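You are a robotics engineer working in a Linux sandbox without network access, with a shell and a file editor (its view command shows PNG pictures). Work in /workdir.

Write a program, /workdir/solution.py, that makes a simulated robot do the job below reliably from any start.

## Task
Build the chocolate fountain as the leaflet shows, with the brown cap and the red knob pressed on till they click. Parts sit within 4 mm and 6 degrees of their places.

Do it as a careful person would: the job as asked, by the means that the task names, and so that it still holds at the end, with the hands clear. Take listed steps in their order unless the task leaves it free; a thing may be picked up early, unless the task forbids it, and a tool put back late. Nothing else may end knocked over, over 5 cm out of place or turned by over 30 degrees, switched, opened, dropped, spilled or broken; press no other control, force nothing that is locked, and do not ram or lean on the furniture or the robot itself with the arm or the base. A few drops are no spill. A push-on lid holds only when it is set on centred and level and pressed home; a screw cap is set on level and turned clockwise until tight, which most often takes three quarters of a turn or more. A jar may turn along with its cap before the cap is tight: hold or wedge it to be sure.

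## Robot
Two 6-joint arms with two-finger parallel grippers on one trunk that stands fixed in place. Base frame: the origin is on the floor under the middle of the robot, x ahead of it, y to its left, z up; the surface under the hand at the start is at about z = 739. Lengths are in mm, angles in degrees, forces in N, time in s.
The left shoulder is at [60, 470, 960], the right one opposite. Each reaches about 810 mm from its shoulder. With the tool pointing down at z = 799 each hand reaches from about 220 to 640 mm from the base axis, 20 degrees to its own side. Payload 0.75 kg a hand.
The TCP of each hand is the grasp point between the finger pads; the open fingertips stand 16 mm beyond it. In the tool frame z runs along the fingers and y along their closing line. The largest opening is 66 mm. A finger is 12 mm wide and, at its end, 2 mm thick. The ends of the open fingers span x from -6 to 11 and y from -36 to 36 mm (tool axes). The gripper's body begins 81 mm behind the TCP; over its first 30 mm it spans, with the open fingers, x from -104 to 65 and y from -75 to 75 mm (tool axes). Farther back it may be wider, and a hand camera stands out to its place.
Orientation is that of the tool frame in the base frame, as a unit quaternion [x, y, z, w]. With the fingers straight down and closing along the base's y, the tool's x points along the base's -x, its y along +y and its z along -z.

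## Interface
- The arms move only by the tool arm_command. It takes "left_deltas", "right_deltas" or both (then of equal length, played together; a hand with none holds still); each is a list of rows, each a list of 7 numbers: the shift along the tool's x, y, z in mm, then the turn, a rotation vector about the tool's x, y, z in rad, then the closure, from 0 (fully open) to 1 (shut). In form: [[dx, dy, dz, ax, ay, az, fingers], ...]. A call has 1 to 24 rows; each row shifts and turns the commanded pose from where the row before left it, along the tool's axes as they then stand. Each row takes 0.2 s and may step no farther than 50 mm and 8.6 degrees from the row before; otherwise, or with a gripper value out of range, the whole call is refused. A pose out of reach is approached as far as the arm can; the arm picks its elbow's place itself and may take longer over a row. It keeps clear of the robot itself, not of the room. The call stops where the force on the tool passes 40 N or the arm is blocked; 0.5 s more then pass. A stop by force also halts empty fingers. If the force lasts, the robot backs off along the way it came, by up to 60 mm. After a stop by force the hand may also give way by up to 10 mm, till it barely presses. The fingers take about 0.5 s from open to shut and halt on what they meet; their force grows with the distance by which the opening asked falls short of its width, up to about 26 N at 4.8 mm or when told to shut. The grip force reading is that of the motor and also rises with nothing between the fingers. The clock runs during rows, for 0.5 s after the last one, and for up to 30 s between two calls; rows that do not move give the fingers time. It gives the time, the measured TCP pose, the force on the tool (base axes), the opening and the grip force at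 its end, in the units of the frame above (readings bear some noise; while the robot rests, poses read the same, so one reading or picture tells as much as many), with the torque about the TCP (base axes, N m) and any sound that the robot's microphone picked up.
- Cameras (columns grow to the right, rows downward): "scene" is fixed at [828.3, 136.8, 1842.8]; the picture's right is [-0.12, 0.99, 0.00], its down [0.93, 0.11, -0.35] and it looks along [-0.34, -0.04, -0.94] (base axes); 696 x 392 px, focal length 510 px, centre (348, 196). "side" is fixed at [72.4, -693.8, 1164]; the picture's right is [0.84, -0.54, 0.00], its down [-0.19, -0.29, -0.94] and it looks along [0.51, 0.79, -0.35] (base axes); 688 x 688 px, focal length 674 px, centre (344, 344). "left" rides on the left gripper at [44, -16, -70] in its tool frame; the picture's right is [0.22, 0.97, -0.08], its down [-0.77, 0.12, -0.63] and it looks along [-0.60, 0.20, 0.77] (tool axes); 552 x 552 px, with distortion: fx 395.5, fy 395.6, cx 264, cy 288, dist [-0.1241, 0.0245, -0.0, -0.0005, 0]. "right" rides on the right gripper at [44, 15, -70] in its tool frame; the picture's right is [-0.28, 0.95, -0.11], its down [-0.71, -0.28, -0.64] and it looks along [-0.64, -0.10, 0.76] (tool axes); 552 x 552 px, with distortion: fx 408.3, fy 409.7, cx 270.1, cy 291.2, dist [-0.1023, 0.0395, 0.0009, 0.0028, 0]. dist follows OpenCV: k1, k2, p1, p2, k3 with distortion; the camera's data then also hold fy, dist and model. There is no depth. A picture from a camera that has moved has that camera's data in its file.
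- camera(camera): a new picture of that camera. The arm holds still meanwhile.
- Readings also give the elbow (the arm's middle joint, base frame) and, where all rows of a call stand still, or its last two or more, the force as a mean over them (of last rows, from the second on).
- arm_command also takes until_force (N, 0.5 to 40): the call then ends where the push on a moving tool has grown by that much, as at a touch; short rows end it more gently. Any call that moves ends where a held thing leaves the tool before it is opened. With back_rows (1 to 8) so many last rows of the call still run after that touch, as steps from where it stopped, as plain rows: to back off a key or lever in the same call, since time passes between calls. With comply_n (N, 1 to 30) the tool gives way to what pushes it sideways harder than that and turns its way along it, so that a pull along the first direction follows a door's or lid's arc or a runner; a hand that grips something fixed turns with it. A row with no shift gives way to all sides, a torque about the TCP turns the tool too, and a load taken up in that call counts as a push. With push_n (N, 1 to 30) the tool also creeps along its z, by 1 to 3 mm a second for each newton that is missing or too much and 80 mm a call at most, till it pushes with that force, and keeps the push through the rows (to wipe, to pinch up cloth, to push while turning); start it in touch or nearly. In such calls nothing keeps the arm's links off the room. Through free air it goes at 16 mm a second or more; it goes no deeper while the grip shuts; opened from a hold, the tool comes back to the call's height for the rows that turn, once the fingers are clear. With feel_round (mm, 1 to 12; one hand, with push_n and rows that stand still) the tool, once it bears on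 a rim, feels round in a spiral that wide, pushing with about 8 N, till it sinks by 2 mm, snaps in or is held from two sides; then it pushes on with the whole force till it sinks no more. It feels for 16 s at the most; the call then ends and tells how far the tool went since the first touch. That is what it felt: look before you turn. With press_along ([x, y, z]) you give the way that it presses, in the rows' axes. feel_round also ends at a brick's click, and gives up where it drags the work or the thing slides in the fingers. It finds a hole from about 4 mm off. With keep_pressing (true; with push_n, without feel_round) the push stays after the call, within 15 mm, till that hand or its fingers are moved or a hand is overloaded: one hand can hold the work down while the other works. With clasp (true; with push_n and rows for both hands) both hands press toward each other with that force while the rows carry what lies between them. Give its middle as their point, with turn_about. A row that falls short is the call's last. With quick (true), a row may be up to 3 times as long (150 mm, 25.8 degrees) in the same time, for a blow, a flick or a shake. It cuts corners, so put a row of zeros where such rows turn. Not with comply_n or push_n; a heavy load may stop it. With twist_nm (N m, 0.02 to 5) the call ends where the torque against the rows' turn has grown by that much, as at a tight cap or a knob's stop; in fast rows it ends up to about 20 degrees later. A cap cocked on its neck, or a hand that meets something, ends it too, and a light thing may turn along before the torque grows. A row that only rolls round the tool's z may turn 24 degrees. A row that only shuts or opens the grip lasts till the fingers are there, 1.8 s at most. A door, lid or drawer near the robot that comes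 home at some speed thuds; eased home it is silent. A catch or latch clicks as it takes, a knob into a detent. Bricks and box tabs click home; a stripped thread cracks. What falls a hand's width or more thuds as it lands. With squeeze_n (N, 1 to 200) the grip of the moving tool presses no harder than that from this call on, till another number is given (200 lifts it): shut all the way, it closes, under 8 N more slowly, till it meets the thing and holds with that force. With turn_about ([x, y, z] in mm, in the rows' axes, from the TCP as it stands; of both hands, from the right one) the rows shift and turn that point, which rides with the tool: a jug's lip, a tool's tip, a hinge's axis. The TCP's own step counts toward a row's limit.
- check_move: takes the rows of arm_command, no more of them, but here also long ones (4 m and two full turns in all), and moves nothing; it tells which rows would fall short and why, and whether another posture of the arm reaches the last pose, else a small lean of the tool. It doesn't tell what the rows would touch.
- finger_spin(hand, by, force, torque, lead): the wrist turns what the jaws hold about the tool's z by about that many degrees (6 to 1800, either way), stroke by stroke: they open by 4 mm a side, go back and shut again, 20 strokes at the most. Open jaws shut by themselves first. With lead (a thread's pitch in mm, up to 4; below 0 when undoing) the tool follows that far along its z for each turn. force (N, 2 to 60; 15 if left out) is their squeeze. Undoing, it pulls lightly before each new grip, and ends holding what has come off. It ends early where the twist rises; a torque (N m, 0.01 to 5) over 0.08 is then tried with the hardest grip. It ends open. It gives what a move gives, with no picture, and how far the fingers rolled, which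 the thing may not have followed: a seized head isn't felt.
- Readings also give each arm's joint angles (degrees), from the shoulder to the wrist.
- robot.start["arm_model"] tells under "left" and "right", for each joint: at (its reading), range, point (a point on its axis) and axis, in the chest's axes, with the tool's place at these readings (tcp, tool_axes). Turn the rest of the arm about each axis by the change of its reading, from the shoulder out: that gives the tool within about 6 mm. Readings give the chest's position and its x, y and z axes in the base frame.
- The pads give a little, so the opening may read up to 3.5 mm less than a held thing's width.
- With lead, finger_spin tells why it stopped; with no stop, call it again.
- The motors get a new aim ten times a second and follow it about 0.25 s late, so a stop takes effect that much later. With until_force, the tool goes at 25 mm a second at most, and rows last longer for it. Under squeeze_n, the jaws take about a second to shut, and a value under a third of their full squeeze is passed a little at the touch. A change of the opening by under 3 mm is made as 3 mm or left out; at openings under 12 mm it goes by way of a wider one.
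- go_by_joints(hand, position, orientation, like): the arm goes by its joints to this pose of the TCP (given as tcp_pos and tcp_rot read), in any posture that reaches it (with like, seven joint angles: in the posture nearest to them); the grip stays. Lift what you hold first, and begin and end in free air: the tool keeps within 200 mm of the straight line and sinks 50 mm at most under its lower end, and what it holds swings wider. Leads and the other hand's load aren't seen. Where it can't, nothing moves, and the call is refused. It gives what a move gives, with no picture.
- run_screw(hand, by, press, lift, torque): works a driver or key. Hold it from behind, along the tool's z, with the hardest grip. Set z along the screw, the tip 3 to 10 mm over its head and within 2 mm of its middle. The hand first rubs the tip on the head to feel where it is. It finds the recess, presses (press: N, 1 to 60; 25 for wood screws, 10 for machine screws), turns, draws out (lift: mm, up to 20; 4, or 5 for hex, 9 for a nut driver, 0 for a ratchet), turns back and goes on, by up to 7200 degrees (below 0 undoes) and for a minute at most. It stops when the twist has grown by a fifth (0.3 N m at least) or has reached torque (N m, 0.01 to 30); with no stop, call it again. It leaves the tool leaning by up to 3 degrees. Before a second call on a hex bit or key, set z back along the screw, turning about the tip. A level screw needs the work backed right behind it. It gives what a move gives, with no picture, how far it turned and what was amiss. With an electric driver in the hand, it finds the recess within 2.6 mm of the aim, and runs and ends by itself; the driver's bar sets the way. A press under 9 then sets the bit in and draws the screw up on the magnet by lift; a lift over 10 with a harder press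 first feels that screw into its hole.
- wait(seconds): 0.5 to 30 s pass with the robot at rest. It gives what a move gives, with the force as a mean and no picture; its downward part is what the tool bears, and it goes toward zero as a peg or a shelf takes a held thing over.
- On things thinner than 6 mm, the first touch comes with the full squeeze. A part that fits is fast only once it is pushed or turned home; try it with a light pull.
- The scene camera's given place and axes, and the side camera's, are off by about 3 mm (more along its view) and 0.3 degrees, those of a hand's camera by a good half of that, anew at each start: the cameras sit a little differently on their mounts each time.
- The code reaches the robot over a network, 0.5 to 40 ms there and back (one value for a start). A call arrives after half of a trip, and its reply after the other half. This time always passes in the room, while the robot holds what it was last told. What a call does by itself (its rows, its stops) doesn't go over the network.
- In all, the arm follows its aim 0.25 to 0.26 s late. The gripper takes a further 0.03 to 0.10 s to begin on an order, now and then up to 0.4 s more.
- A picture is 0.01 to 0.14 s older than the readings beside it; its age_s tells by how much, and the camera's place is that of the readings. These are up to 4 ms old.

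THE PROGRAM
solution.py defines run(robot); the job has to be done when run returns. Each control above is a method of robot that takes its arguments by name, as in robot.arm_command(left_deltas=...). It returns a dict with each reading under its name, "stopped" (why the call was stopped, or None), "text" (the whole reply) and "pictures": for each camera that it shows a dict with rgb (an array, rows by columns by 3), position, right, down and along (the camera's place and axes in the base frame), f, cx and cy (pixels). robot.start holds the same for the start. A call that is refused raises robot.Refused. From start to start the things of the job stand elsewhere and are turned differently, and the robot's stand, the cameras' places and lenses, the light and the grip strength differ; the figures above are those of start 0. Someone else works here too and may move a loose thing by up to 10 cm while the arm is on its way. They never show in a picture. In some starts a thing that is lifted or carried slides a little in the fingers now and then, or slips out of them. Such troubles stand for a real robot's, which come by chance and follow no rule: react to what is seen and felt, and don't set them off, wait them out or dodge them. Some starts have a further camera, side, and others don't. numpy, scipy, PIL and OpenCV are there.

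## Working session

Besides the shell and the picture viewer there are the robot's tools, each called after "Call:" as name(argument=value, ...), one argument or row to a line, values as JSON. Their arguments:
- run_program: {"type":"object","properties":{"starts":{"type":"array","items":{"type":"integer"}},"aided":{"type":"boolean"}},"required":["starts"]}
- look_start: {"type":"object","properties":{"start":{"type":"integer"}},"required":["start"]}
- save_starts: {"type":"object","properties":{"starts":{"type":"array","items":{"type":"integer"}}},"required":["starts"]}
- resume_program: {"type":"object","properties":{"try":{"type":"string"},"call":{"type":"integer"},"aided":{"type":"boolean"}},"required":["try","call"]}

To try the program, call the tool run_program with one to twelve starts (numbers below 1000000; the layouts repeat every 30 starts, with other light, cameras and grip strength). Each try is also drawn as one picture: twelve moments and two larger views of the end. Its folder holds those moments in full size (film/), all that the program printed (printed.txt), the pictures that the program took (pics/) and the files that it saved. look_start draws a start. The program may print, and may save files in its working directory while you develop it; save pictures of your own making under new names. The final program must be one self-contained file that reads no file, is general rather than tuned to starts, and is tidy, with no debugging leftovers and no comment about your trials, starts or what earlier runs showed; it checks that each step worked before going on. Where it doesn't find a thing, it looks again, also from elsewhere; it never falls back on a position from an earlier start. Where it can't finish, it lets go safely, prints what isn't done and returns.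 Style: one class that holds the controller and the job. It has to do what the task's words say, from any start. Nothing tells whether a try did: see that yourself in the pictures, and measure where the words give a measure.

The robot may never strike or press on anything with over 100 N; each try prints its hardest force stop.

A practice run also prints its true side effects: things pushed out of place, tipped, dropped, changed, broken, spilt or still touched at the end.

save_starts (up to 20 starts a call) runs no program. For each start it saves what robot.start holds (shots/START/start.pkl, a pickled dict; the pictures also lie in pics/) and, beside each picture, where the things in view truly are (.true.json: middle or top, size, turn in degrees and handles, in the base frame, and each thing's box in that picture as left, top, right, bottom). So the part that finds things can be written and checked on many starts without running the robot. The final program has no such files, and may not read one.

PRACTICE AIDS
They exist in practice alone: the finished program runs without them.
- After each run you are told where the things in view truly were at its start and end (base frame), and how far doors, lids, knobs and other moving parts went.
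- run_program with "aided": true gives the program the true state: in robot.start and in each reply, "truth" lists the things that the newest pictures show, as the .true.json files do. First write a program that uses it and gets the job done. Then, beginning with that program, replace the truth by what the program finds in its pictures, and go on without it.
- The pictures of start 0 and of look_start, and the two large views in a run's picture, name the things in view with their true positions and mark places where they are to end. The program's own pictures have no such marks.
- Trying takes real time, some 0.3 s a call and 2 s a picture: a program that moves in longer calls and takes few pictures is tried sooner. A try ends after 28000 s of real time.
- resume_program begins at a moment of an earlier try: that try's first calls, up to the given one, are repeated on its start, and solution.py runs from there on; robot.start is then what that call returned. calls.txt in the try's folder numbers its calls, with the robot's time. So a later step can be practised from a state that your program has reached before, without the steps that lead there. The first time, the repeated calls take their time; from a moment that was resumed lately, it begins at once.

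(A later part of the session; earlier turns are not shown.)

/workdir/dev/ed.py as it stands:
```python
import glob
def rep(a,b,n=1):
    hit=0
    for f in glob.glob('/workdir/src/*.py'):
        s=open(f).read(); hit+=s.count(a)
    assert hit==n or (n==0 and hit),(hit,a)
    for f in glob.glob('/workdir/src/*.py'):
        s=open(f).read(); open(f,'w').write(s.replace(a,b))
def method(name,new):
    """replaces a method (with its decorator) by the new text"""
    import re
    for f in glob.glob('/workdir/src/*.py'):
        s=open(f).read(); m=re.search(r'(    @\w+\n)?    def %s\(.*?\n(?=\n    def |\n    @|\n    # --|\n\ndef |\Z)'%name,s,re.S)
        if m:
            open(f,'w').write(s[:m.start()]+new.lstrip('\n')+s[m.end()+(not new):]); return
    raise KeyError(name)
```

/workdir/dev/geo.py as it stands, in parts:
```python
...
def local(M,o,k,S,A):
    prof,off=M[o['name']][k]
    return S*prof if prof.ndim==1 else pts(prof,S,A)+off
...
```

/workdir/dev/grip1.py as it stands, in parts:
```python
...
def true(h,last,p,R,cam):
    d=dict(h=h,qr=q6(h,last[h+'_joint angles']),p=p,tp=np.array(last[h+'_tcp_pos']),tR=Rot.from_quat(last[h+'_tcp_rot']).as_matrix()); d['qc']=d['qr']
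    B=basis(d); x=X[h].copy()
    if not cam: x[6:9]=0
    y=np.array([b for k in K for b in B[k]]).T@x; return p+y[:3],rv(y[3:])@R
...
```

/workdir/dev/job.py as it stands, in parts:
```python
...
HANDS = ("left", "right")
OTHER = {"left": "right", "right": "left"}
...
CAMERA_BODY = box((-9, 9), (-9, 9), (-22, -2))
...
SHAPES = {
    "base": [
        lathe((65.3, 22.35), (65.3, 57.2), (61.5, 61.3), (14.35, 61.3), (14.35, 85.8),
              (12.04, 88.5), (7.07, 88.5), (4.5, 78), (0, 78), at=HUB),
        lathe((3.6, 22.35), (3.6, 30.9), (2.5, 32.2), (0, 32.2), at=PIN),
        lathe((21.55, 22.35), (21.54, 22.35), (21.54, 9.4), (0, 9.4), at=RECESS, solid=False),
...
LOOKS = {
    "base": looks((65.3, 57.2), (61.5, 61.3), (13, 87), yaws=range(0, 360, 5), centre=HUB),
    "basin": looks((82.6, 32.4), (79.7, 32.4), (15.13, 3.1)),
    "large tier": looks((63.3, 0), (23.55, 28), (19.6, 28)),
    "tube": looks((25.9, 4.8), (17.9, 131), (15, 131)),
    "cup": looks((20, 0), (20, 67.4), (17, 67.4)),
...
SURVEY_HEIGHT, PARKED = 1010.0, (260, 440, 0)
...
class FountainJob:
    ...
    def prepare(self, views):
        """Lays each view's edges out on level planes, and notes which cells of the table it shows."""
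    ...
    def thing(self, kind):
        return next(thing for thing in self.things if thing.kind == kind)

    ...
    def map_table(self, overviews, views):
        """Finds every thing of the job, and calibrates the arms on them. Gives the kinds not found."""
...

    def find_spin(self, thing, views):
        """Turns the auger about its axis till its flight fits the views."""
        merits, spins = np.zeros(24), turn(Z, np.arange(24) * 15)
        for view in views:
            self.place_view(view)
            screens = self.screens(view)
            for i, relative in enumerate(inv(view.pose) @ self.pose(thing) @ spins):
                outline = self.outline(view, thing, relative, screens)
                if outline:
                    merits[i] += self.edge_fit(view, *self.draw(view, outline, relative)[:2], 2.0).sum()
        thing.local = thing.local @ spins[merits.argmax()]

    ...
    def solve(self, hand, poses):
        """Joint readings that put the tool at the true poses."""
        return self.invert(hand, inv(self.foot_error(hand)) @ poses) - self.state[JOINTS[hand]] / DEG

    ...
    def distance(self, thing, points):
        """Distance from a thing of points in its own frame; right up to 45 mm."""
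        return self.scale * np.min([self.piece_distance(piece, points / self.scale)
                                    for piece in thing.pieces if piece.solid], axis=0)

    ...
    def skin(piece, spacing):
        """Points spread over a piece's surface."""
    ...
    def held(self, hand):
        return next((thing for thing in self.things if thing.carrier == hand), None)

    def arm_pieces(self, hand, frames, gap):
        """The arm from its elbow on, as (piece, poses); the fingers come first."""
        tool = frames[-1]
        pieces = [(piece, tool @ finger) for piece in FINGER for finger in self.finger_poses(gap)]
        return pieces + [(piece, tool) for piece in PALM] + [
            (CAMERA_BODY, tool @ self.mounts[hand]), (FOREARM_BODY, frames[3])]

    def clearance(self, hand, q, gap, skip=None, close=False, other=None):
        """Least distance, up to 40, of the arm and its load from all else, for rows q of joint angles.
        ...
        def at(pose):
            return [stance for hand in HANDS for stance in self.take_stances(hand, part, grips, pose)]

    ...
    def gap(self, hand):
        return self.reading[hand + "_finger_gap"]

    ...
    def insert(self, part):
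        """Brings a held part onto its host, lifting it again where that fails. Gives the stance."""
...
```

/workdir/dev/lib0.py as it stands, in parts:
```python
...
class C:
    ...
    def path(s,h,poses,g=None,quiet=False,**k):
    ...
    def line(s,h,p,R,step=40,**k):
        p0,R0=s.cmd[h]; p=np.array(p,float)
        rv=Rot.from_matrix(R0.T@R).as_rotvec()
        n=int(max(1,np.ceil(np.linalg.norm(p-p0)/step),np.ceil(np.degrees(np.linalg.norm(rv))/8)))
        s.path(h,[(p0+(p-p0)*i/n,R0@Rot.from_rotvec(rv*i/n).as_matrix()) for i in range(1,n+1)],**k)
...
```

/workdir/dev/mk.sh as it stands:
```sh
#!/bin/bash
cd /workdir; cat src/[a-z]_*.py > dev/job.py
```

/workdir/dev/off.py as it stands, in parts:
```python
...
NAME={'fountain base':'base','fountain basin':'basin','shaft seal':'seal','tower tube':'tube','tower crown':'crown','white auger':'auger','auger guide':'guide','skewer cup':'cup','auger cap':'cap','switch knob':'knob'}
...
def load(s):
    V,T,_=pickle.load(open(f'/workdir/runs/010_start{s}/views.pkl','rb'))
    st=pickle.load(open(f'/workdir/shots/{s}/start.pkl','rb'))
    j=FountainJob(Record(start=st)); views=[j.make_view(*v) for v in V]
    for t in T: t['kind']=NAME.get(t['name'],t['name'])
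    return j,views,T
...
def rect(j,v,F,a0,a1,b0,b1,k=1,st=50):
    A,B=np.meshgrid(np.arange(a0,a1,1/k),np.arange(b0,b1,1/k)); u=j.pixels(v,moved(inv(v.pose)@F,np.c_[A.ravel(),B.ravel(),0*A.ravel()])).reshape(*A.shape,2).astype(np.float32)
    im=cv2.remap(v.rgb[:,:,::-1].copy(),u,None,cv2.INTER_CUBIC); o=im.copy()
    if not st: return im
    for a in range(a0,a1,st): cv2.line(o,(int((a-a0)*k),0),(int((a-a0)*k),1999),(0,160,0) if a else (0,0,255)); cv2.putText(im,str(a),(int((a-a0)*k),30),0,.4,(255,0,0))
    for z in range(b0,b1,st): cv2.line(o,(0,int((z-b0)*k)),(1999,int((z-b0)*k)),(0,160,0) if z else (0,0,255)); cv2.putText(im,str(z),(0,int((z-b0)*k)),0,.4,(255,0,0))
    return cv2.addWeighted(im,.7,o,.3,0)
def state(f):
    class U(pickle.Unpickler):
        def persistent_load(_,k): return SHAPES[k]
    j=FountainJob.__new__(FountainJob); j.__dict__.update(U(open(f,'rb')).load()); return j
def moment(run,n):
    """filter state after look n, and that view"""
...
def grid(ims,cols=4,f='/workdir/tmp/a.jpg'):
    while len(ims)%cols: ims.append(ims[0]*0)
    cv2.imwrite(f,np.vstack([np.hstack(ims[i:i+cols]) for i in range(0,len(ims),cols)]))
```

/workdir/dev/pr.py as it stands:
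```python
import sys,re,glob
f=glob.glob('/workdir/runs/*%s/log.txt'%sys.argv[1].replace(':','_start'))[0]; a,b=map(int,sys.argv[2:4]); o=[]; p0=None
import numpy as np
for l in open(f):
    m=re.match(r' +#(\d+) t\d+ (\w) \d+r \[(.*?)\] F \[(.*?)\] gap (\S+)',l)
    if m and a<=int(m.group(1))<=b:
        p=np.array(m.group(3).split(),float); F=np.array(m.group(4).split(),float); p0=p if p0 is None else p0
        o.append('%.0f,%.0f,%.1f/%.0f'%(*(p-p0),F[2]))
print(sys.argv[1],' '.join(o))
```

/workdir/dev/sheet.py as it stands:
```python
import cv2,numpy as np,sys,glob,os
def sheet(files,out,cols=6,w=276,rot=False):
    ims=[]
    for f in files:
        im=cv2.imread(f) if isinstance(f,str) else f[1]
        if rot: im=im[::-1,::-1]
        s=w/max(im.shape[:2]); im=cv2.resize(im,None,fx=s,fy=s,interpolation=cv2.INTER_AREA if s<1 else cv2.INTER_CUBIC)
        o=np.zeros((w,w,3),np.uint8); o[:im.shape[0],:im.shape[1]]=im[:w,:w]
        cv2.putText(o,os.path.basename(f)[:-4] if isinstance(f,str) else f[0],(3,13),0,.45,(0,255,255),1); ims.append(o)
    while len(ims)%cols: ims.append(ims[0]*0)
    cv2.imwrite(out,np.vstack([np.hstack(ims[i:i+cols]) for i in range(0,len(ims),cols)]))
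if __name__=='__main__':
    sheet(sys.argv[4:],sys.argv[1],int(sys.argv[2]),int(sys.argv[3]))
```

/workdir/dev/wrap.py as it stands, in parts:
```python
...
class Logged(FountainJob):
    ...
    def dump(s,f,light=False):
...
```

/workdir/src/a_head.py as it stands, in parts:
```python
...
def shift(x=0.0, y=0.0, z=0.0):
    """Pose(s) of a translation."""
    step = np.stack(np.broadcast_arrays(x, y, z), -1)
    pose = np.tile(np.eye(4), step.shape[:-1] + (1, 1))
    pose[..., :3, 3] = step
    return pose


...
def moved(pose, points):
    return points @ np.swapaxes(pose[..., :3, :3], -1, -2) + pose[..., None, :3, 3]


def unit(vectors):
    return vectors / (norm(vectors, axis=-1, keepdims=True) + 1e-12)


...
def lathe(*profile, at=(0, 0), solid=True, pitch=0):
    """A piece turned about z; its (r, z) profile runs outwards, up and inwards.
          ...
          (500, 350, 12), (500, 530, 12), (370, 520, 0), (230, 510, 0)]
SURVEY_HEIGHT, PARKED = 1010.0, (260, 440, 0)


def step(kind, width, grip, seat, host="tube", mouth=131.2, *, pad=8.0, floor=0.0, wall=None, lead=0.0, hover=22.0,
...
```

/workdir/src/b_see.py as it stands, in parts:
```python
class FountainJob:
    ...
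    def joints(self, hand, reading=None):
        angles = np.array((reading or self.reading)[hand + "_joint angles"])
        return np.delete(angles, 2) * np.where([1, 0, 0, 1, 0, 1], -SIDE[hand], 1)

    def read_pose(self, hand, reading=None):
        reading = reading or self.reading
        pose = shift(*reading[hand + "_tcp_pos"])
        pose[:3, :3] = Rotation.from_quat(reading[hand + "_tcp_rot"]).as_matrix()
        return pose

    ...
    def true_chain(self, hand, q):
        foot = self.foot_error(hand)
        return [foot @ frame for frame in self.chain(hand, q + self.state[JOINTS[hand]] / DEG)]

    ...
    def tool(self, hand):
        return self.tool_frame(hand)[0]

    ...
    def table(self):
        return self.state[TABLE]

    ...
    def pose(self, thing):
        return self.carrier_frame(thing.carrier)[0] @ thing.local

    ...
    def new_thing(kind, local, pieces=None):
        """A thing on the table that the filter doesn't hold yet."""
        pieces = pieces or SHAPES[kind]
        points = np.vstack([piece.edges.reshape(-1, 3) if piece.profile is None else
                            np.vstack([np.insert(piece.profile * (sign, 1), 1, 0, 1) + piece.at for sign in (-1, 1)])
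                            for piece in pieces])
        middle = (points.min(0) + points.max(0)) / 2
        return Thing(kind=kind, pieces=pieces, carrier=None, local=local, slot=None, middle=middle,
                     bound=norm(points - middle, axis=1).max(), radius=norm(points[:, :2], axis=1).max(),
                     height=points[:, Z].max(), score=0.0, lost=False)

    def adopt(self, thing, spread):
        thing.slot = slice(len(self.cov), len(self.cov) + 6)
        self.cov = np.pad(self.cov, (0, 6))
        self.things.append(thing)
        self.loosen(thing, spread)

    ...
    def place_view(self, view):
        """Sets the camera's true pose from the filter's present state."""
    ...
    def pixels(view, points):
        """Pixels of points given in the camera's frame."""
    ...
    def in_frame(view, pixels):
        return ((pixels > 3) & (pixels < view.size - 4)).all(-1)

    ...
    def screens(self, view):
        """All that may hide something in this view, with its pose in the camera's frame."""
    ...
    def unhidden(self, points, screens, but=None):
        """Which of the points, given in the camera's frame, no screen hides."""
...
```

View /workdir/tmp/a.jpg

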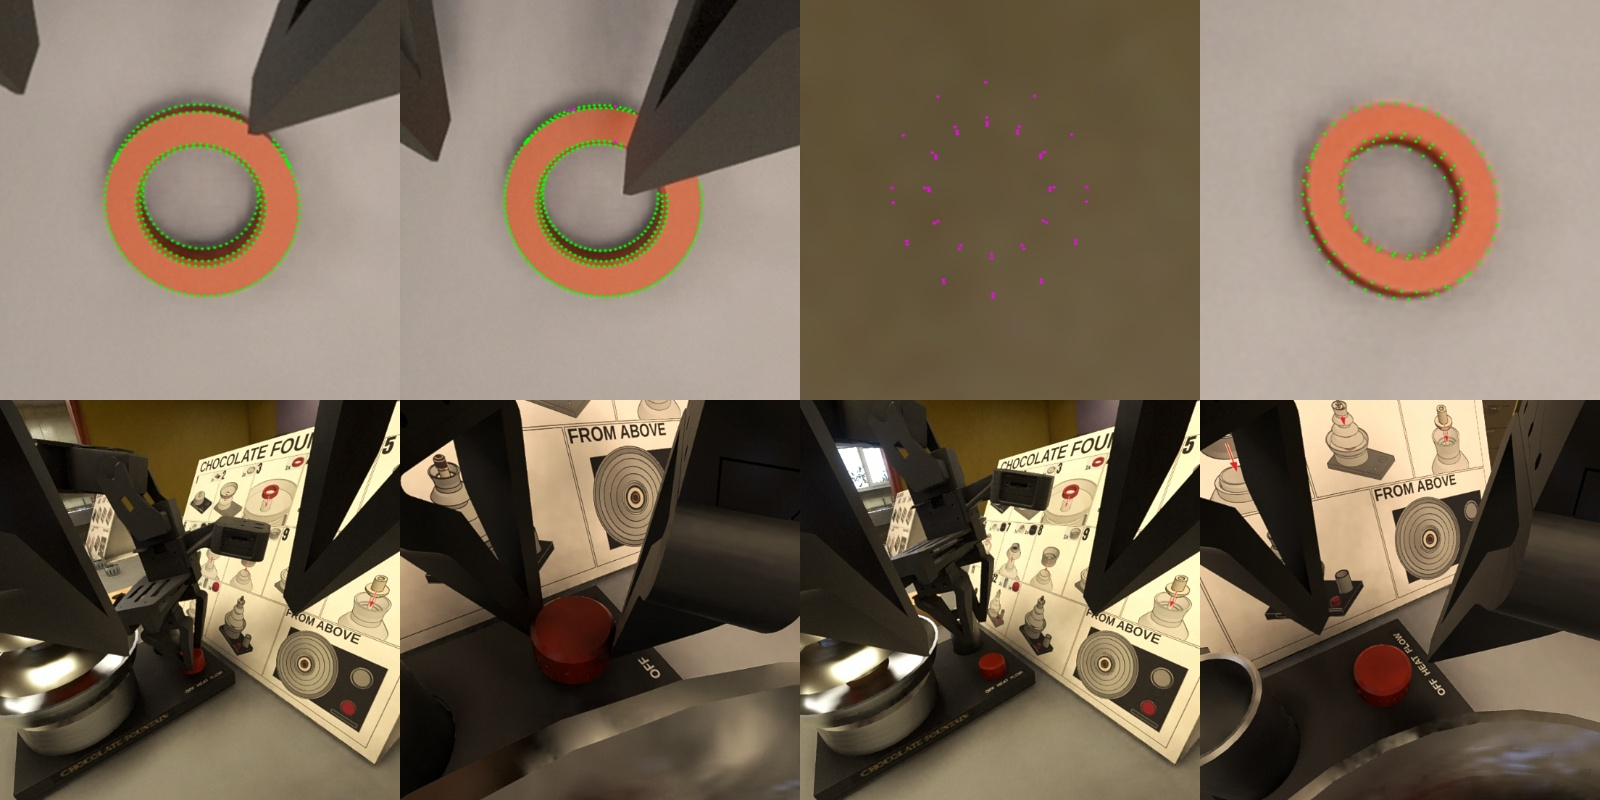

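```bash
cd /workdir/dev; export OMP_NUM_THREADS=1; cat > /tmp/v.py <<'E'
import sys; sys.path.insert(0,'/workdir/dev')
from off import *
import os
N=lambda r:[int(os.path.basename(f)[:-4]) for f in sorted(glob.glob('/workdir/runs/%s/ov/*.pkl'%r))]
last=None
for n in N('033_start29'):
    if n>700:
        j=state(f'/workdir/runs/033_start29/ov/{n}.pkl'); T=[(t['name'][-5:],t['tilt']) for t in j.truth if t['name'] in('tower tube','large tier','tower crown')]
        if T and T!=last: print(n,T,end=' ')
        last=T
print(os.listdir('/workdir/runs/033_start29/film'))
j=state('/workdir/runs/033_start1/ov/095.pkl'); print(j.joints('left'),[f[:3,3].round() for f in j.true_chain('left',j.joints('left'))]); print(j.tool('left').round(2))
import json
for f in glob.glob('/workdir/shots/1/pics/*scene*.true.json'):
    J=json.load(open(f)); print([(t['name'],t['centre'],t['size']) for t in (J if isinstance(J,list) else J['things'])][16:])
F=sorted(glob.glob('/workdir/runs/033_start29/film/*.png')); G=sorted(glob.glob('/workdir/runs/033_start1/film/*.png')); print(G)
grid([cv2.resize(cv2.imread(f),(800,450)) for f in (G[1],G[2],F[-3],F[-2])],2)
E
python /tmp/v.py | cut -c1-1500;  python lg.py 033:29 795 840 | grep -v MOVED | cut -c1-900
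```

```text
701 [(' tube', 0), (' tier', 0), ('crown', 2)] 987 [(' tube', 6), (' tier', 6), ('crown', 6)] ['09_946s.png', '03_138s.png', '04_215s.png', '02_94s.png', '08_807s.png', '00_0s.png', '07_585s.png', '11_1235s.png', '06_421s.png', '05_303s.png', '01_31s.png', '10_1108s.png']
[ 5.  46.6 79.9 -5.9 90.8 -8.4] [array([ 62., 471., 959.]), array([ 62., 471., 959.]), array([ 320.,  497., 1121.]), array([560., 521., 943.]), array([560., 521., 943.]), array([560., 521., 943.]), array([439., 479., 790.])]
[[ -0.73  -0.31  -0.61 439.25]
 [ -0.24   0.95  -0.21 479.19]
 [  0.64  -0.01  -0.77 789.32]
 [  0.     0.     0.     1.  ]]
[]
['/workdir/runs/033_start1/film/00_0s.png', '/workdir/runs/033_start1/film/01_33s.png', '/workdir/runs/033_start1/film/02_95s.png', '/workdir/runs/033_start1/film/03_149s.png', '/workdir/runs/033_start1/film/04_212s.png', '/workdir/runs/033_start1/film/05_297s.png', '/workdir/runs/033_start1/film/06_457s.png', '/workdir/runs/033_start1/film/07_625s.png', '/workdir/runs/033_start1/film/08_815s.png', '/workdir/runs/033_start1/film/09_955s.png', '/workdir/runs/033_start1/film/10_1119s.png', '/workdir/runs/033_start1/film/11_1295s.png']
 #795 r: guide 0.90; cap 0.87; auger 0.52 #797 l: guide 0.89; cap 0.89; auger 0.85 #798 r: guide 0.89; cap 0.85; auger 0.60 (26.9|-2.3,1.5) (24.3|-1.8,-1.3) (17.6|-0.7,-1.1) (13.4|-0.2,1.9) #802 l: guide 0.92; cap 0.83; auger 0.89 #803 r: guide 0.83; cap 0.80; auger 0.89 (13.5|0.,1.9) (14.0|-1.,-1.1) (10.2|-0.2,-0.6) (6.8|0.4,-0.5) #807 l: guide 0.92; cap 0.87; auger - #808 r: guide 0.85; cap 0.85; auger 0.95 (6.9|0.4,-0.5) (7.9|-0.2,-1.8) (6.5|-0.5,-0.9) J (1.5|0.2,-0.2) (-6.5|0.8,0.7) #814 l: guide 0.88; cap 0.87; auger - #815 r: guide 0.72; cap 0.84; auger - (-6.5|0.6,0.3) (-6.5|0.6,0.3) (-8.2|0.4,0.2) (-8.2|1.1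,0.6) (-8.3|1.3,0.5) J (-8.5|-0.3,0.2) J (-8.1|0.6,0.1) -> sink False
PRESS @822 right [390.3 119.4 990.2] [12. 0.3 19.2] 0 <#833 gap 20.8 30.9 heard: snap> #839 l: guide 0.62; auger - #840 r: guide 0.88; auger - -> likeliest 0.84 -> seated True
TRUE cap [-0.9 -1.8 234.6] tilt 1 yaw 32 est [-1.1 -0.9 234.8] tilt 0.4
TRUE cap [-0.9 -1.8 234.6] tilt 1 yaw 32 est [-1.1 -0.9 234.8] tilt 0.4
INSTALL @840 cup
TAKE @840 cup hand=right cost=0.02 drop=0.00 heading=24 rise=35 gap=66.00 tilt=30
```

View /workdir/tmp/a.jpg

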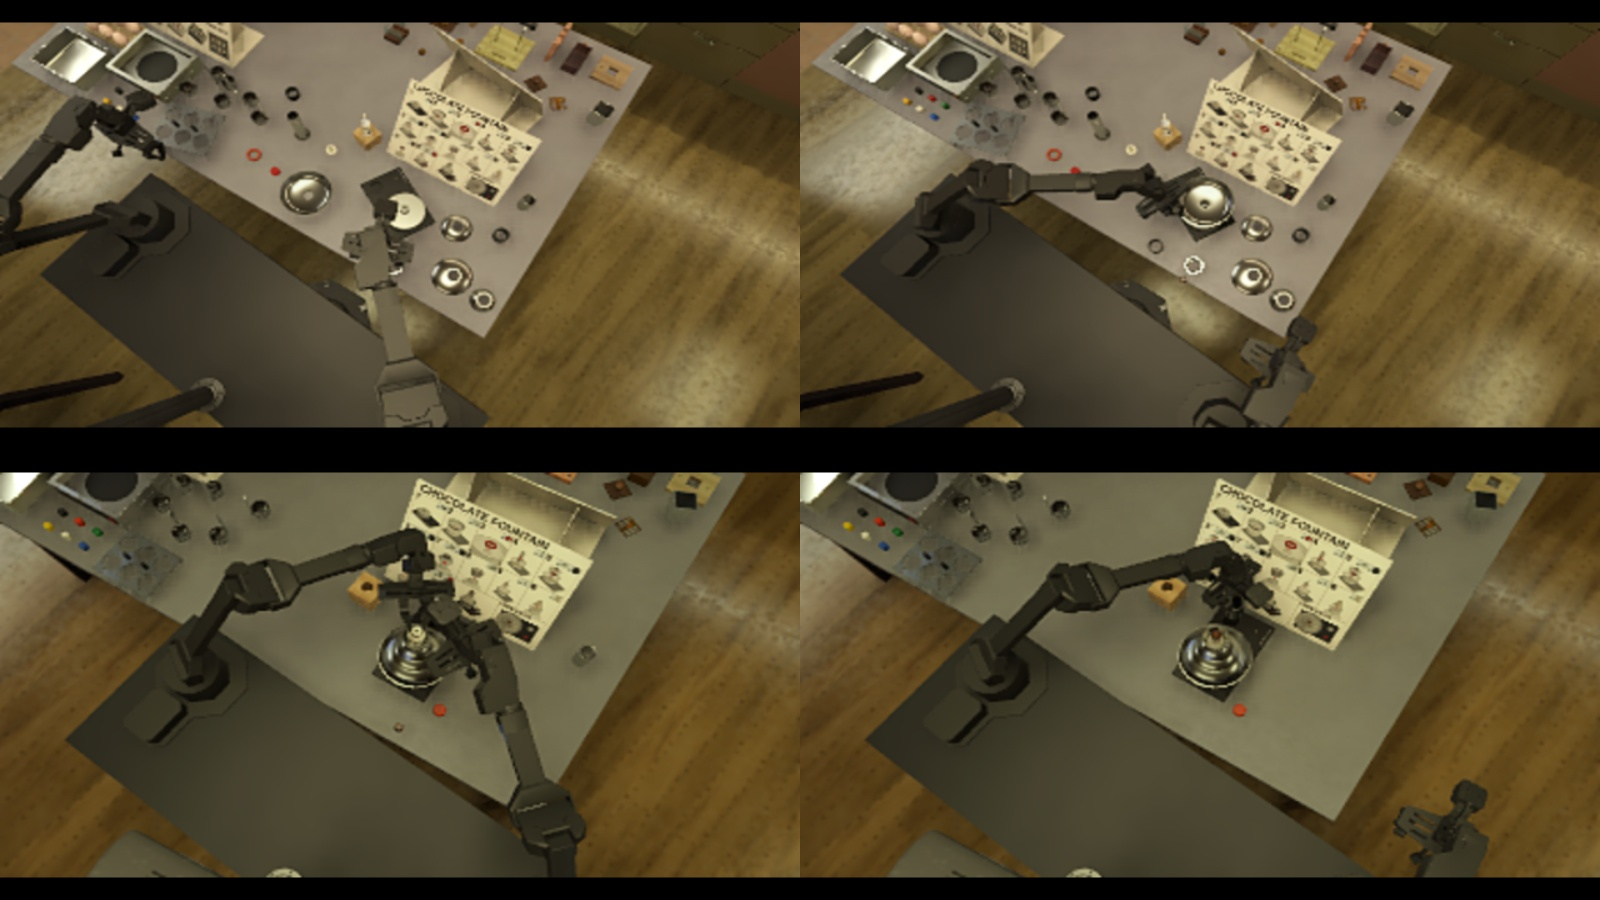

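```bash
cd /workdir/dev; export OMP_NUM_THREADS=1; cat > clut.py <<'E'
import sys; sys.path.insert(0,'/workdir/dev')
from off import *
import json
seen=set(); S={}
for d in sorted(glob.glob('/workdir/runs/03[123]_*'))[::-1]:
    s=d.split('start')[1]
    if s in seen: continue
    seen.add(s); T={}; F=sorted(glob.glob(d+'/ov/*.pkl'))
    j0=state(F[0]); H=ConvexHull([j0.pose(p)[:2,3] for p in j0.parts]).equations
    for f in F[::2]:
        for t in state(f).truth:
            if NAME.get(t['name'],t['name']) not in SHAPES: T[t['name'],tuple(np.round(np.array(t['centre'])/10))]=t; S[t['name']]=t['size']
    D=sorted((int((H[:,:2]@t['centre'][:2]+H[:,2]).max()),t['name'][-6:],*map(int,t['centre'][:2])) for t in T.values())
    print(s,D[:2],end=' | ')
print(S)
j,v=moment('033:29',970); j.place_view(v); im=cv2.resize((255*(v.rgb[:,:,::-1]/255.)**.45).astype(np.uint8),None,fx=3,fy=3,interpolation=cv2.INTER_CUBIC)
for pc,P in j.arm_pieces('left',j.true_chain('left',j.joints('left')),30):
    for a,b in pc.edges:
        u=j.pixels(v,moved(inv(v.pose)@P,np.array([a,b])))*3; cv2.line(im,tuple(u[0].astype(int)),tuple(u[1].astype(int)),(0,255,0) if pc is CAMERA_BODY else (255,200,0))
cv2.imwrite('/workdir/tmp/a.jpg',im[::-1,::-1][500:1350,150:1200])
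p=j.held('left'); print(j.clearance('left',j.solve('left',shift(z=[0,-4,-7,-10])@j.tool('left')),30,p,close=True))
E
python clut.py | cut -c1-1800
```

```text
7 [] | 4 [] | 29 [] | 26 [] | 24 [] | 21 [] | 17 [] | 1 [] | 6 [] | 14 [] | 0 [] | 5 [] | 3 [] | 15 [] | 13 [] | 10 [] | {}
[6.99 8.79 7.8  5.39]
```

View /workdir/tmp/a.jpg

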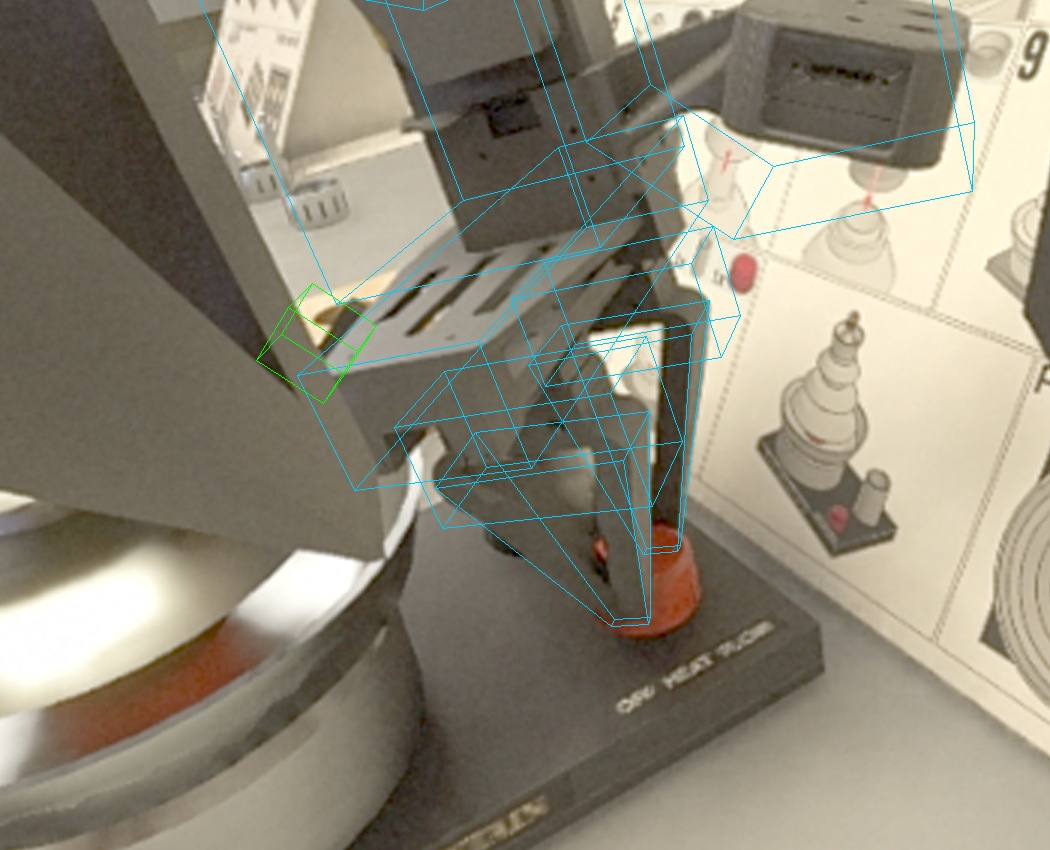

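```bash
cd /workdir/dev; export OMP_NUM_THREADS=1; cat > camv.py <<'E'
import sys; sys.path.insert(0,'/workdir/dev')
from off import *
import os
if not os.path.exists('/tmp/camv.pkl'):
  C=[]
  for d in sorted(glob.glob('/workdir/runs/033_*')):
    for f in sorted(glob.glob(d+'/ov/*.pkl')):
        j=state(f); cam=j.pic[0]; h=OTHER[cam]; V=j.tool(cam)@j.mounts[cam]; M=j.tool(h)@j.mounts[h]
        p=(inv(V)@M)[:3,3]; e=unit((inv(j.tool(h))@V)[:3,3]-j.mounts[h][:3,3])
        if p[2]>0 and abs(p[0]/p[2])<.45 and abs(p[1]/p[2])<.55 and p[2]<400:
            v=Record(camera=cam,reading=j.reading,pose=V)
            if j.unhidden(p[None]*(1-45/norm(p))+[(0,0,0),(15,0,0),(-15,0,0)],j.screens(v)).all(): C.append((d.split('/')[-1].replace('_start',':'),int(f.split('/')[-1][:-4]),e,norm(p)))
  pickle.dump(C,open('/tmp/camv.pkl','wb'))
C=pickle.load(open('/tmp/camv.pkl','rb')); ims=[]
for w in ((1,0,0),(.3,1,0),(.3,-1,0)):
    r,n,e,_=max(C,key=lambda c:c[2]@unit(np.array(w))-c[3]/1500); print(r,n,e)
    j,v=moment(r,n); j.place_view(v); h=OTHER[v.camera]; p=(inv(v.pose)@j.tool(h)@j.mounts[h])[:3,3]; k=p[2]/100
    im=cv2.resize((255*(v.rgb[:,:,::-1]/255.)**.45).astype(np.uint8),None,fx=k,fy=k,interpolation=cv2.INTER_CUBIC)
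    for pc,P in j.arm_pieces(h,j.true_chain(h,j.joints(h)),j.gap(h))[4:]:
      for a,b in pc.edges:
        u=j.pixels(v,moved(inv(v.pose)@P,np.array([a,b])))*k; cv2.line(im,tuple(u[0].astype(int)),tuple(u[1].astype(int)),(0,255,0) if pc is CAMERA_BODY else (255,200,0))
    ims.append(cv2.getRectSubPix(im,(500,500),tuple(map(float,j.pixels(v,p[None])[0]*k)))[::-1,::-1])
grid(ims,3)
E
python camv.py
```

```text
033:29 761 [ 0.73 -0.35  0.59]
033:1 227 [0.33 0.94 0.03]
033:17 214 [ 0.24 -0.97 -0.05]
```

View /workdir/tmp/a.jpg

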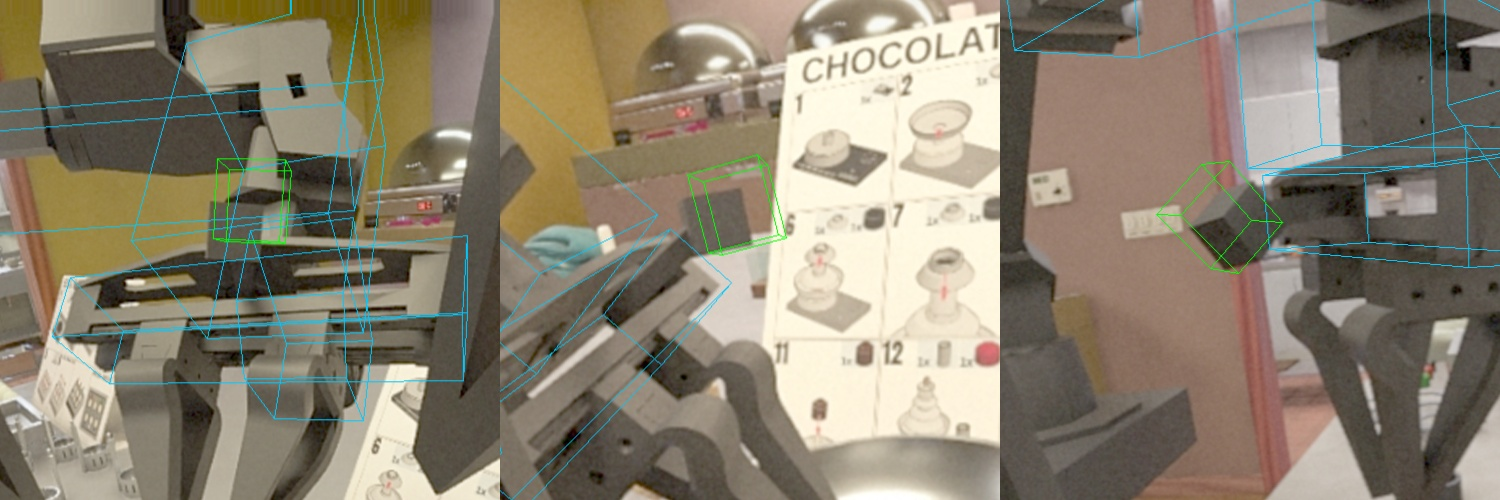

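```bash
cd /workdir/dev; export OMP_NUM_THREADS=1; cat > /tmp/v.py <<'E'
import sys; sys.path.insert(0,'/workdir/dev')
from off import *
import os
N=lambda r:[int(os.path.basename(f)[:-4]) for f in sorted(glob.glob('/workdir/runs/%s/ov/*.pkl'%r))]
for n in N('033_start29'):
    if n>838:
        j=state(f'/workdir/runs/033_start29/ov/{n}.pkl'); T=[(t['name'][-5:],t['tilt'],int(t['centre'][2])) for t in j.truth if t['name'][-4:] in('asin','tier','tube')]
        if T: print(n,*T[:2],end='; ')
j=state('/workdir/runs/033_start29/ov/971.pkl'); p=j.held('left')
for dz,gap in ((0,30),(-8,30),(-8,44)):
    fr=j.true_chain('left',j.solve('left',shift(z=dz)@j.tool('left')))
    print([(i,t.kind,round(float(d),1)) for i,(pc,P) in enumerate(j.arm_pieces('left',fr,gap)) for t in j.things if t is not p and (d:=j.distance(t,moved(inv(j.pose(t))@P,j.skin(pc,4))).min())<12])
E
python /tmp/v.py | cut -c1-1500; python pr.py 033:29 949 986
```

```text
839 ('basin', 0, 811) (' tube', 0, 875); 840 ('basin', 0, 811) (' tube', 0, 875); 843 ('basin', 0, 811) (' tube', 0, 875); 846 ('basin', 0, 811) (' tube', 0, 875); 851 ('basin', 0, 811) (' tube', 0, 875); 853 ('basin', 0, 811) (' tube', 0, 875); 855 ('basin', 0, 811) (' tube', 0, 875); 867 ('basin', 0, 811) (' tube', 0, 875); 871 ('basin', 0, 811) (' tube', 0, 875); 873 ('basin', 0, 811) (' tube', 0, 875); 877 ('basin', 0, 811) (' tube', 0, 875); 880 ('basin', 0, 811) (' tube', 0, 875); 883 ('basin', 0, 811) (' tube', 0, 875); 885 ('basin', 0, 811) (' tube', 0, 875); 886 ('basin', 0, 811) (' tube', 0, 875); 891 ('basin', 0, 811) (' tube', 0, 875); 892 ('basin', 0, 811) (' tube', 0, 875); 896 ('basin', 0, 811) (' tube', 0, 875); 897 ('basin', 0, 811) (' tube', 0, 875); 903 ('basin', 0, 811) (' tube', 0, 875); 904 ('basin', 0, 811) (' tube', 0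, 875); 910 ('basin', 0, 811) (' tube', 0, 875); 911 ('basin', 0, 811) (' tube', 0, 875); 914 ('basin', 0, 811) (' tube', 0, 875); 917 ('basin', 0, 811) (' tube', 0, 875); 921 ('basin', 0, 811) (' tube', 0, 875); 923 ('basin', 0, 811) (' tube', 0, 875); 925 ('basin', 0, 811) (' tube', 0, 875); 937 ('basin', 0, 811) (' tube', 0, 875); 940 ('basin', 0, 811) (' tube', 0, 875); 943 ('basin', 0, 811) (' tube', 0, 875); 947 ('basin', 0, 811) (' tube', 0, 875); 949 ('basin', 0, 811) (' tube', 0, 875); 951 ('basin', 0, 811) (' tube', 0, 875); 953 ('basin', 0, 811) (' tube', 0, 875); 954 ('basin', 0, 811) (' tube', 0, 875); 958 ('basin', 0, 811) ('
[(0, 'base', 5.1), (0, 'basin', 7.3), (1, 'base', 5.1), (1, 'cup', 10.1), (2, 'basin', 5.0), (3, 'cup', 7.6), (7, 'large tier', 7.2), (7, 'medium tier', 11.9), (8, 'crown', 6.3)]
[(0, 'base', 5.1), (0, 'basin', 6.0), (1, 'base', 5.1), (1, 'cup', 8.7), (2, 'basin', 4.1), (3, 'cup', 7.6), (7, 'large tier', 7.2), (7, 'medium tier', 11.9), (8, 'crown', 6.3)]
033:29 0,0,0.0/2 -52,-149,109.4/0 -5,5,-7.8/2 -4,4,-10.4/2 -7,5,-21.9/1 -6,5,-21.9/1 -4,4,-21.9/1 -6,5,-27.7/-0 -5,5,-29.1/1 -4,5,-29.2/2 -4,5,-30.9/1 -4,5,-33.2/1 -5,5,-35.1/2 -5,5,-40.2/2 -5,5,-41.6/4 -5,5,-41.7/6 -4,4,-42.4/11 -4,4,-42.4/12 -5,4,-42.2/13 -5,4,-42.4/16 -5,5,-42.5/18 -5,5,-42.6/21 -5,5,-43.9/18 -5,5,-43.4/4 -5,5,-43.5/5 -5,6,-43.9/1 -14,15,-0.3/-1 -14,14,8.5/-3
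```

```bash
cd /workdir/dev; export OMP_NUM_THREADS=1; cat t7.py | head -20; python - <<'E'
import re
s=open('/workdir/src/b_see.py').read()
for name in ['make_view']:
    m=re.search(r'(    @\w+\n)?    def %s\(.*?\n(?=\n    def |\n    @|\n    # --|\n\ndef |\Z)'%name,s,re.S)
    if m: print(m.group(0))
E
cat > /tmp/v.py <<'E'
import sys; sys.path.insert(0,'/workdir/dev')
from off import *
ims=[]
for s in (1,0,21):
    j,views,T=load(s); L=[v for v in views if v.camera=='left']
    ims+=[L[i].rgb[::-1,::-1,::-1] for i in (7,)]
grid(ims,3)
E
python /tmp/v.py
```

```text
from off import *
for s in map(int,sys.argv[1:]):
    j,views,T=load(s); H=[v for v in views if v.camera in HANDS]; t0=time.time()
    j.reading=H[-1].reading
    for v in H: j.mounts[v.camera]=inv(j.read_pose(v.camera,v.reading))@v.given
    old=j.propose; R={}
    def propose(kind,views,count,blur=1.):
        P=old(kind,views,count,blur); t=[x['centre'][:2] for x in T if x['kind']==kind.replace('block','auger')]
        d=np.min([norm(P-x,axis=1) for x in t],0); R[kind]=int(np.argmax(d<15)) if d.min()<15 else -1
        return P
    j.propose=propose
    miss=j.map_table(views[:-18],H); del j.propose
    print(s,miss,{k:v for k,v in R.items() if v and k!='base'},round(time.time()-t0))
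    a=j.new_thing('auger',j.thing('block').local@shift(z=6)); j.find_spin(a,H); j.adopt(a,(1,.3,1,10))
    j.robot=None; pickle.dump(j,open(f'tmp/map{s}.pkl','wb'))
    def make_view(self, camera, picture, reading):
        """A picture with its edges and, for eight directions, the distance to the nearest one."""
        given = shift(*picture["position"])
        given[:3, :3] = Rotation.from_matrix(np.c_[picture["right"], picture["down"], picture["along"]]).as_matrix()
        rgb = np.asarray(picture["rgb"], np.float32)
        opponent = np.array([[1, 1, 1], [0.9, -0.9, 0], [0.45, 0.45, -0.9]], np.float32) * 8
        tone = cv2.GaussianBlur(np.sqrt(rgb + 10) @ opponent.T, (0, 0), 0.7)
        dx, dy = (cv2.Sobel(tone, cv2.CV_32F, *order) / 8 for order in ((1, 0), (0, 1)))
        strength = np.sqrt((dx ** 2 + dy ** 2).sum(2))
        grain = max(0.45, float(np.percentile(strength, 40)))
        edges = cv2.Canny((dx * 64).astype(np.int16), (dy * 64).astype(np.int16),
                          64 * 2.2 * grain, 64 * 3.5 * grain, L2gradient=True) > 0
        angle = np.arctan2(2 * (dx * dy).sum(2), (dx ** 2 - dy ** 2).sum(2)) / 2
        gaps = []
        for k in range(8):
            alike = edges & (np.abs(np.cos(angle - k * np.pi / 8)) > np.cos(20 * DEG))
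            gap = cv2.distanceTransform((~alike).astype(np.uint8), cv2.DIST_L2, 3)
            gaps.append(np.minimum(gap * 4, 255).astype(np.uint8))
        view = Record(camera=camera, reading=reading, given=given, rgb=rgb.astype(np.uint8), tone=tone, grain=grain,
                      gaps=np.array(gaps), edge_pixels=np.argwhere(edges)[:, ::-1].astype(float),
                      edge_angles=angle[edges], edge_strength=strength[edges], size=np.array(edges.shape[::-1]),
                      focal=np.array([picture["f"], picture.get("fy", picture["f"])]),
                      centre=np.array([picture["cx"], picture["cy"]]) - 0.5,
                      dist=np.array(picture.get("dist", np.zeros(5)), float))
        self.place_view(view)
        return view
```

View /workdir/tmp/a.jpg

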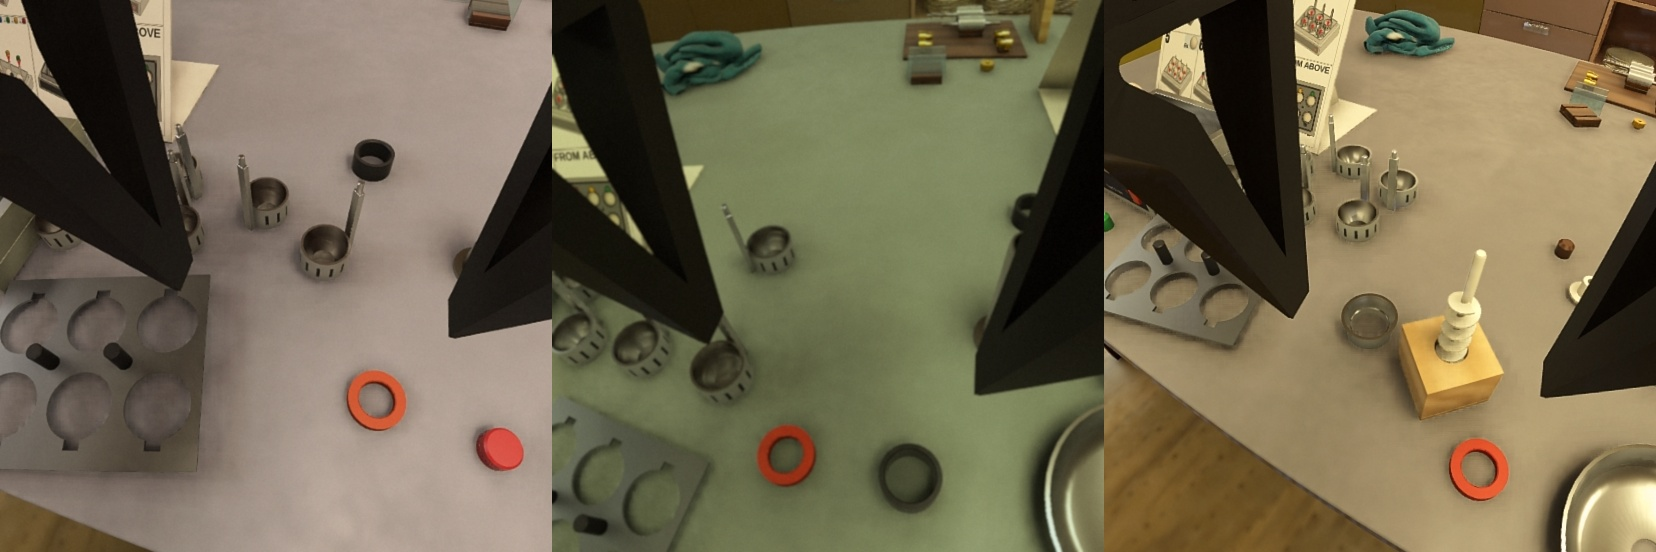

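```bash
cd /workdir; cat > tmp/e7.py <<'E'
import sys; sys.path.insert(0,'/workdir/dev')
from ed import *
rep('''    def find_spin(self''','''    def find_clutter(self, views):
        """Other people's things near the job's, as posts over the patches where no view shows a bare table."""
        cells = np.stack(np.meshgrid(np.arange(200, 950, 5), np.arange(-850, 850, 5), [self.table + 12]), -1)
        shape, cells = cells.shape[:2], cells.reshape(-1, 3)
        shown, bare = np.zeros((2, len(cells)), bool)
        for view in views:
            plain = np.ones(view.rgb.shape[:2], np.uint8)
            plain[tuple(view.edge_pixels[view.edge_strength > 4.5 * view.grain].astype(int).T[::-1])] = 0
            seen = moved(inv(view.pose), cells)
            pixels = self.pixels(view, seen)
            kept = self.in_frame(view, pixels)
            kept[kept] = self.unhidden(seen[kept], view.screens)
            room = cv2.distanceTransform(plain, cv2.DIST_L2, 3)[tuple(np.rint(pixels[kept]).astype(int).T[::-1])]
            shown[kept] = True
            bare[kept] |= room * seen[kept, Z] / view.focal[0] > 6
        patches = cv2.distanceTransform((shown & ~bare).astype(np.uint8).reshape(shape), cv2.DIST_L2, 5).ravel() * 5
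        places, posts = np.array([self.pose(thing)[:3, 3] for thing in self.things if thing.kind in LOOKS]), []
        while patches.max() > 20:
            middle, radius = cells[patches.argmax()], min(40, patches.max() - 2)
            patches[norm(cells - middle, axis=1) < 1.2 * radius] = 0
            apart = min(self.distance(thing, moved(inv(self.pose(thing)), middle[None]))[0] for thing in self.things)
            if apart > 0.8 * radius and norm(places - middle, axis=1).min() < 230:
                posts.append(lathe((0, 0), (radius, 0), (radius, CLUTTER_HEIGHT), (0, CLUTTER_HEIGHT), at=middle[:2]))
        return posts

    def find_spin(self''')
rep('SURVEY_HEIGHT, PARKED = 1010.0, (260, 440, 0)\n','SURVEY_HEIGHT, PARKED = 1010.0, (260, 440, 0)\nCLUTTER_HEIGHT = 110.0  # things that are not of this job are taken to be so tall\n')
rep('radius=norm(points[:, :2], axis=1).max(),\n                     height=points[:, Z].max(), score=0.0, lost=False)','radius=max(piece.extent[1, Y] for piece in pieces),\n                     height=points[:, Z].max(), score=0.0, lost=False)')
E
python tmp/e7.py; dev/mk.sh; cd dev; export OMP_NUM_THREADS=1; cat > t30.py <<'E'
from off import *
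import os
def mapped(s):
    j,views,T=load(s); H=[v for v in views if v.camera in HANDS]; j.reading=H[-1].reading
    f=f'tmp/m2_{s}.pkl'
    if os.path.exists(f): j=pickle.load(open(f,'rb'))
    else:
        for v in H: j.mounts[v.camera]=inv(j.read_pose(v.camera,v.reading))@v.given
        print(s,j.map_table(views[:-18],H))
        a=j.new_thing('auger',j.thing('block').local@shift(z=6)); j.find_spin(a,H); j.adopt(a,(1,.3,1,10))
        j.robot=None; pickle.dump(j,open(f,'wb'))
    j.prepare(views); return j,views,H
if __name__=='__main__':
  ims=[]
  for s in map(int,sys.argv[1:]):
    j,views,H=mapped(s); t0=time.time(); P=j.find_clutter(H); print(s,len(P),round(time.time()-t0))
    im=rect(j,views[0],shift(z=j.table+12),150,950,-700,850,.5,0)
    for p in P: cv2.circle(im,(int((p.at[0]-150)/2),int((p.at[1]+700)/2)),int(p.profile[1,0]/2),(0,0,255))
    ims.append(np.ascontiguousarray(im.transpose(1,0,2)[::-1,::-1]))
  grid(ims,2)
E
(python t30.py 0 1 2 5 9 >/tmp/o1 2>&1 & python t30.py 12 16 21 26 28 > /tmp/o2 2>&1; wait); cat /tmp/o1 /tmp/o2 | tr '\n' ';'; python t30.py 0 1 2 5 9 12 >/dev/null
```

```text
0 [];Traceback (most recent call last):;  File "/workdir/dev/t30.py", line 16, in <module>;    j,views,H=mapped(s); t0=time.time(); P=j.find_clutter(H); print(s,len(P),round(time.time()-t0));              ~~~~~~^^^;  File "/workdir/dev/t30.py", line 11, in mapped;    j.robot=None; pickle.dump(j,open(f,'wb'));                                ~~~~^^^^^^^^;FileNotFoundError: [Errno 2] No such file or directory: 'tmp/m2_0.pkl';12 [];Traceback (most recent call last):;  File "/workdir/dev/t30.py", line 16, in <module>;    j,views,H=mapped(s); t0=time.time(); P=j.find_clutter(H); print(s,len(P),round(time.time()-t0));              ~~~~~~^^^;  File "/workdir/dev/t30.py",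 line 11, in mapped;    j.robot=None; pickle.dump(j,open(f,'wb'));                                ~~~~^^^^^^^^;FileNotFoundError: [Errno 2] No such file or directory: 'tmp/m2_12.pkl';Traceback (most recent call last):
  File "/workdir/dev/t30.py", line 16, in <module>
    j,views,H=mapped(s); t0=time.time(); P=j.find_clutter(H); print(s,len(P),round(time.time()-t0))
              ~~~~~~^^^
  File "/workdir/dev/t30.py", line 11, in mapped
    j.robot=None; pickle.dump(j,open(f,'wb'))
                                ~~~~^^^^^^^^
FileNotFoundError: [Errno 2] No such file or directory: 'tmp/m2_0.pkl'
```

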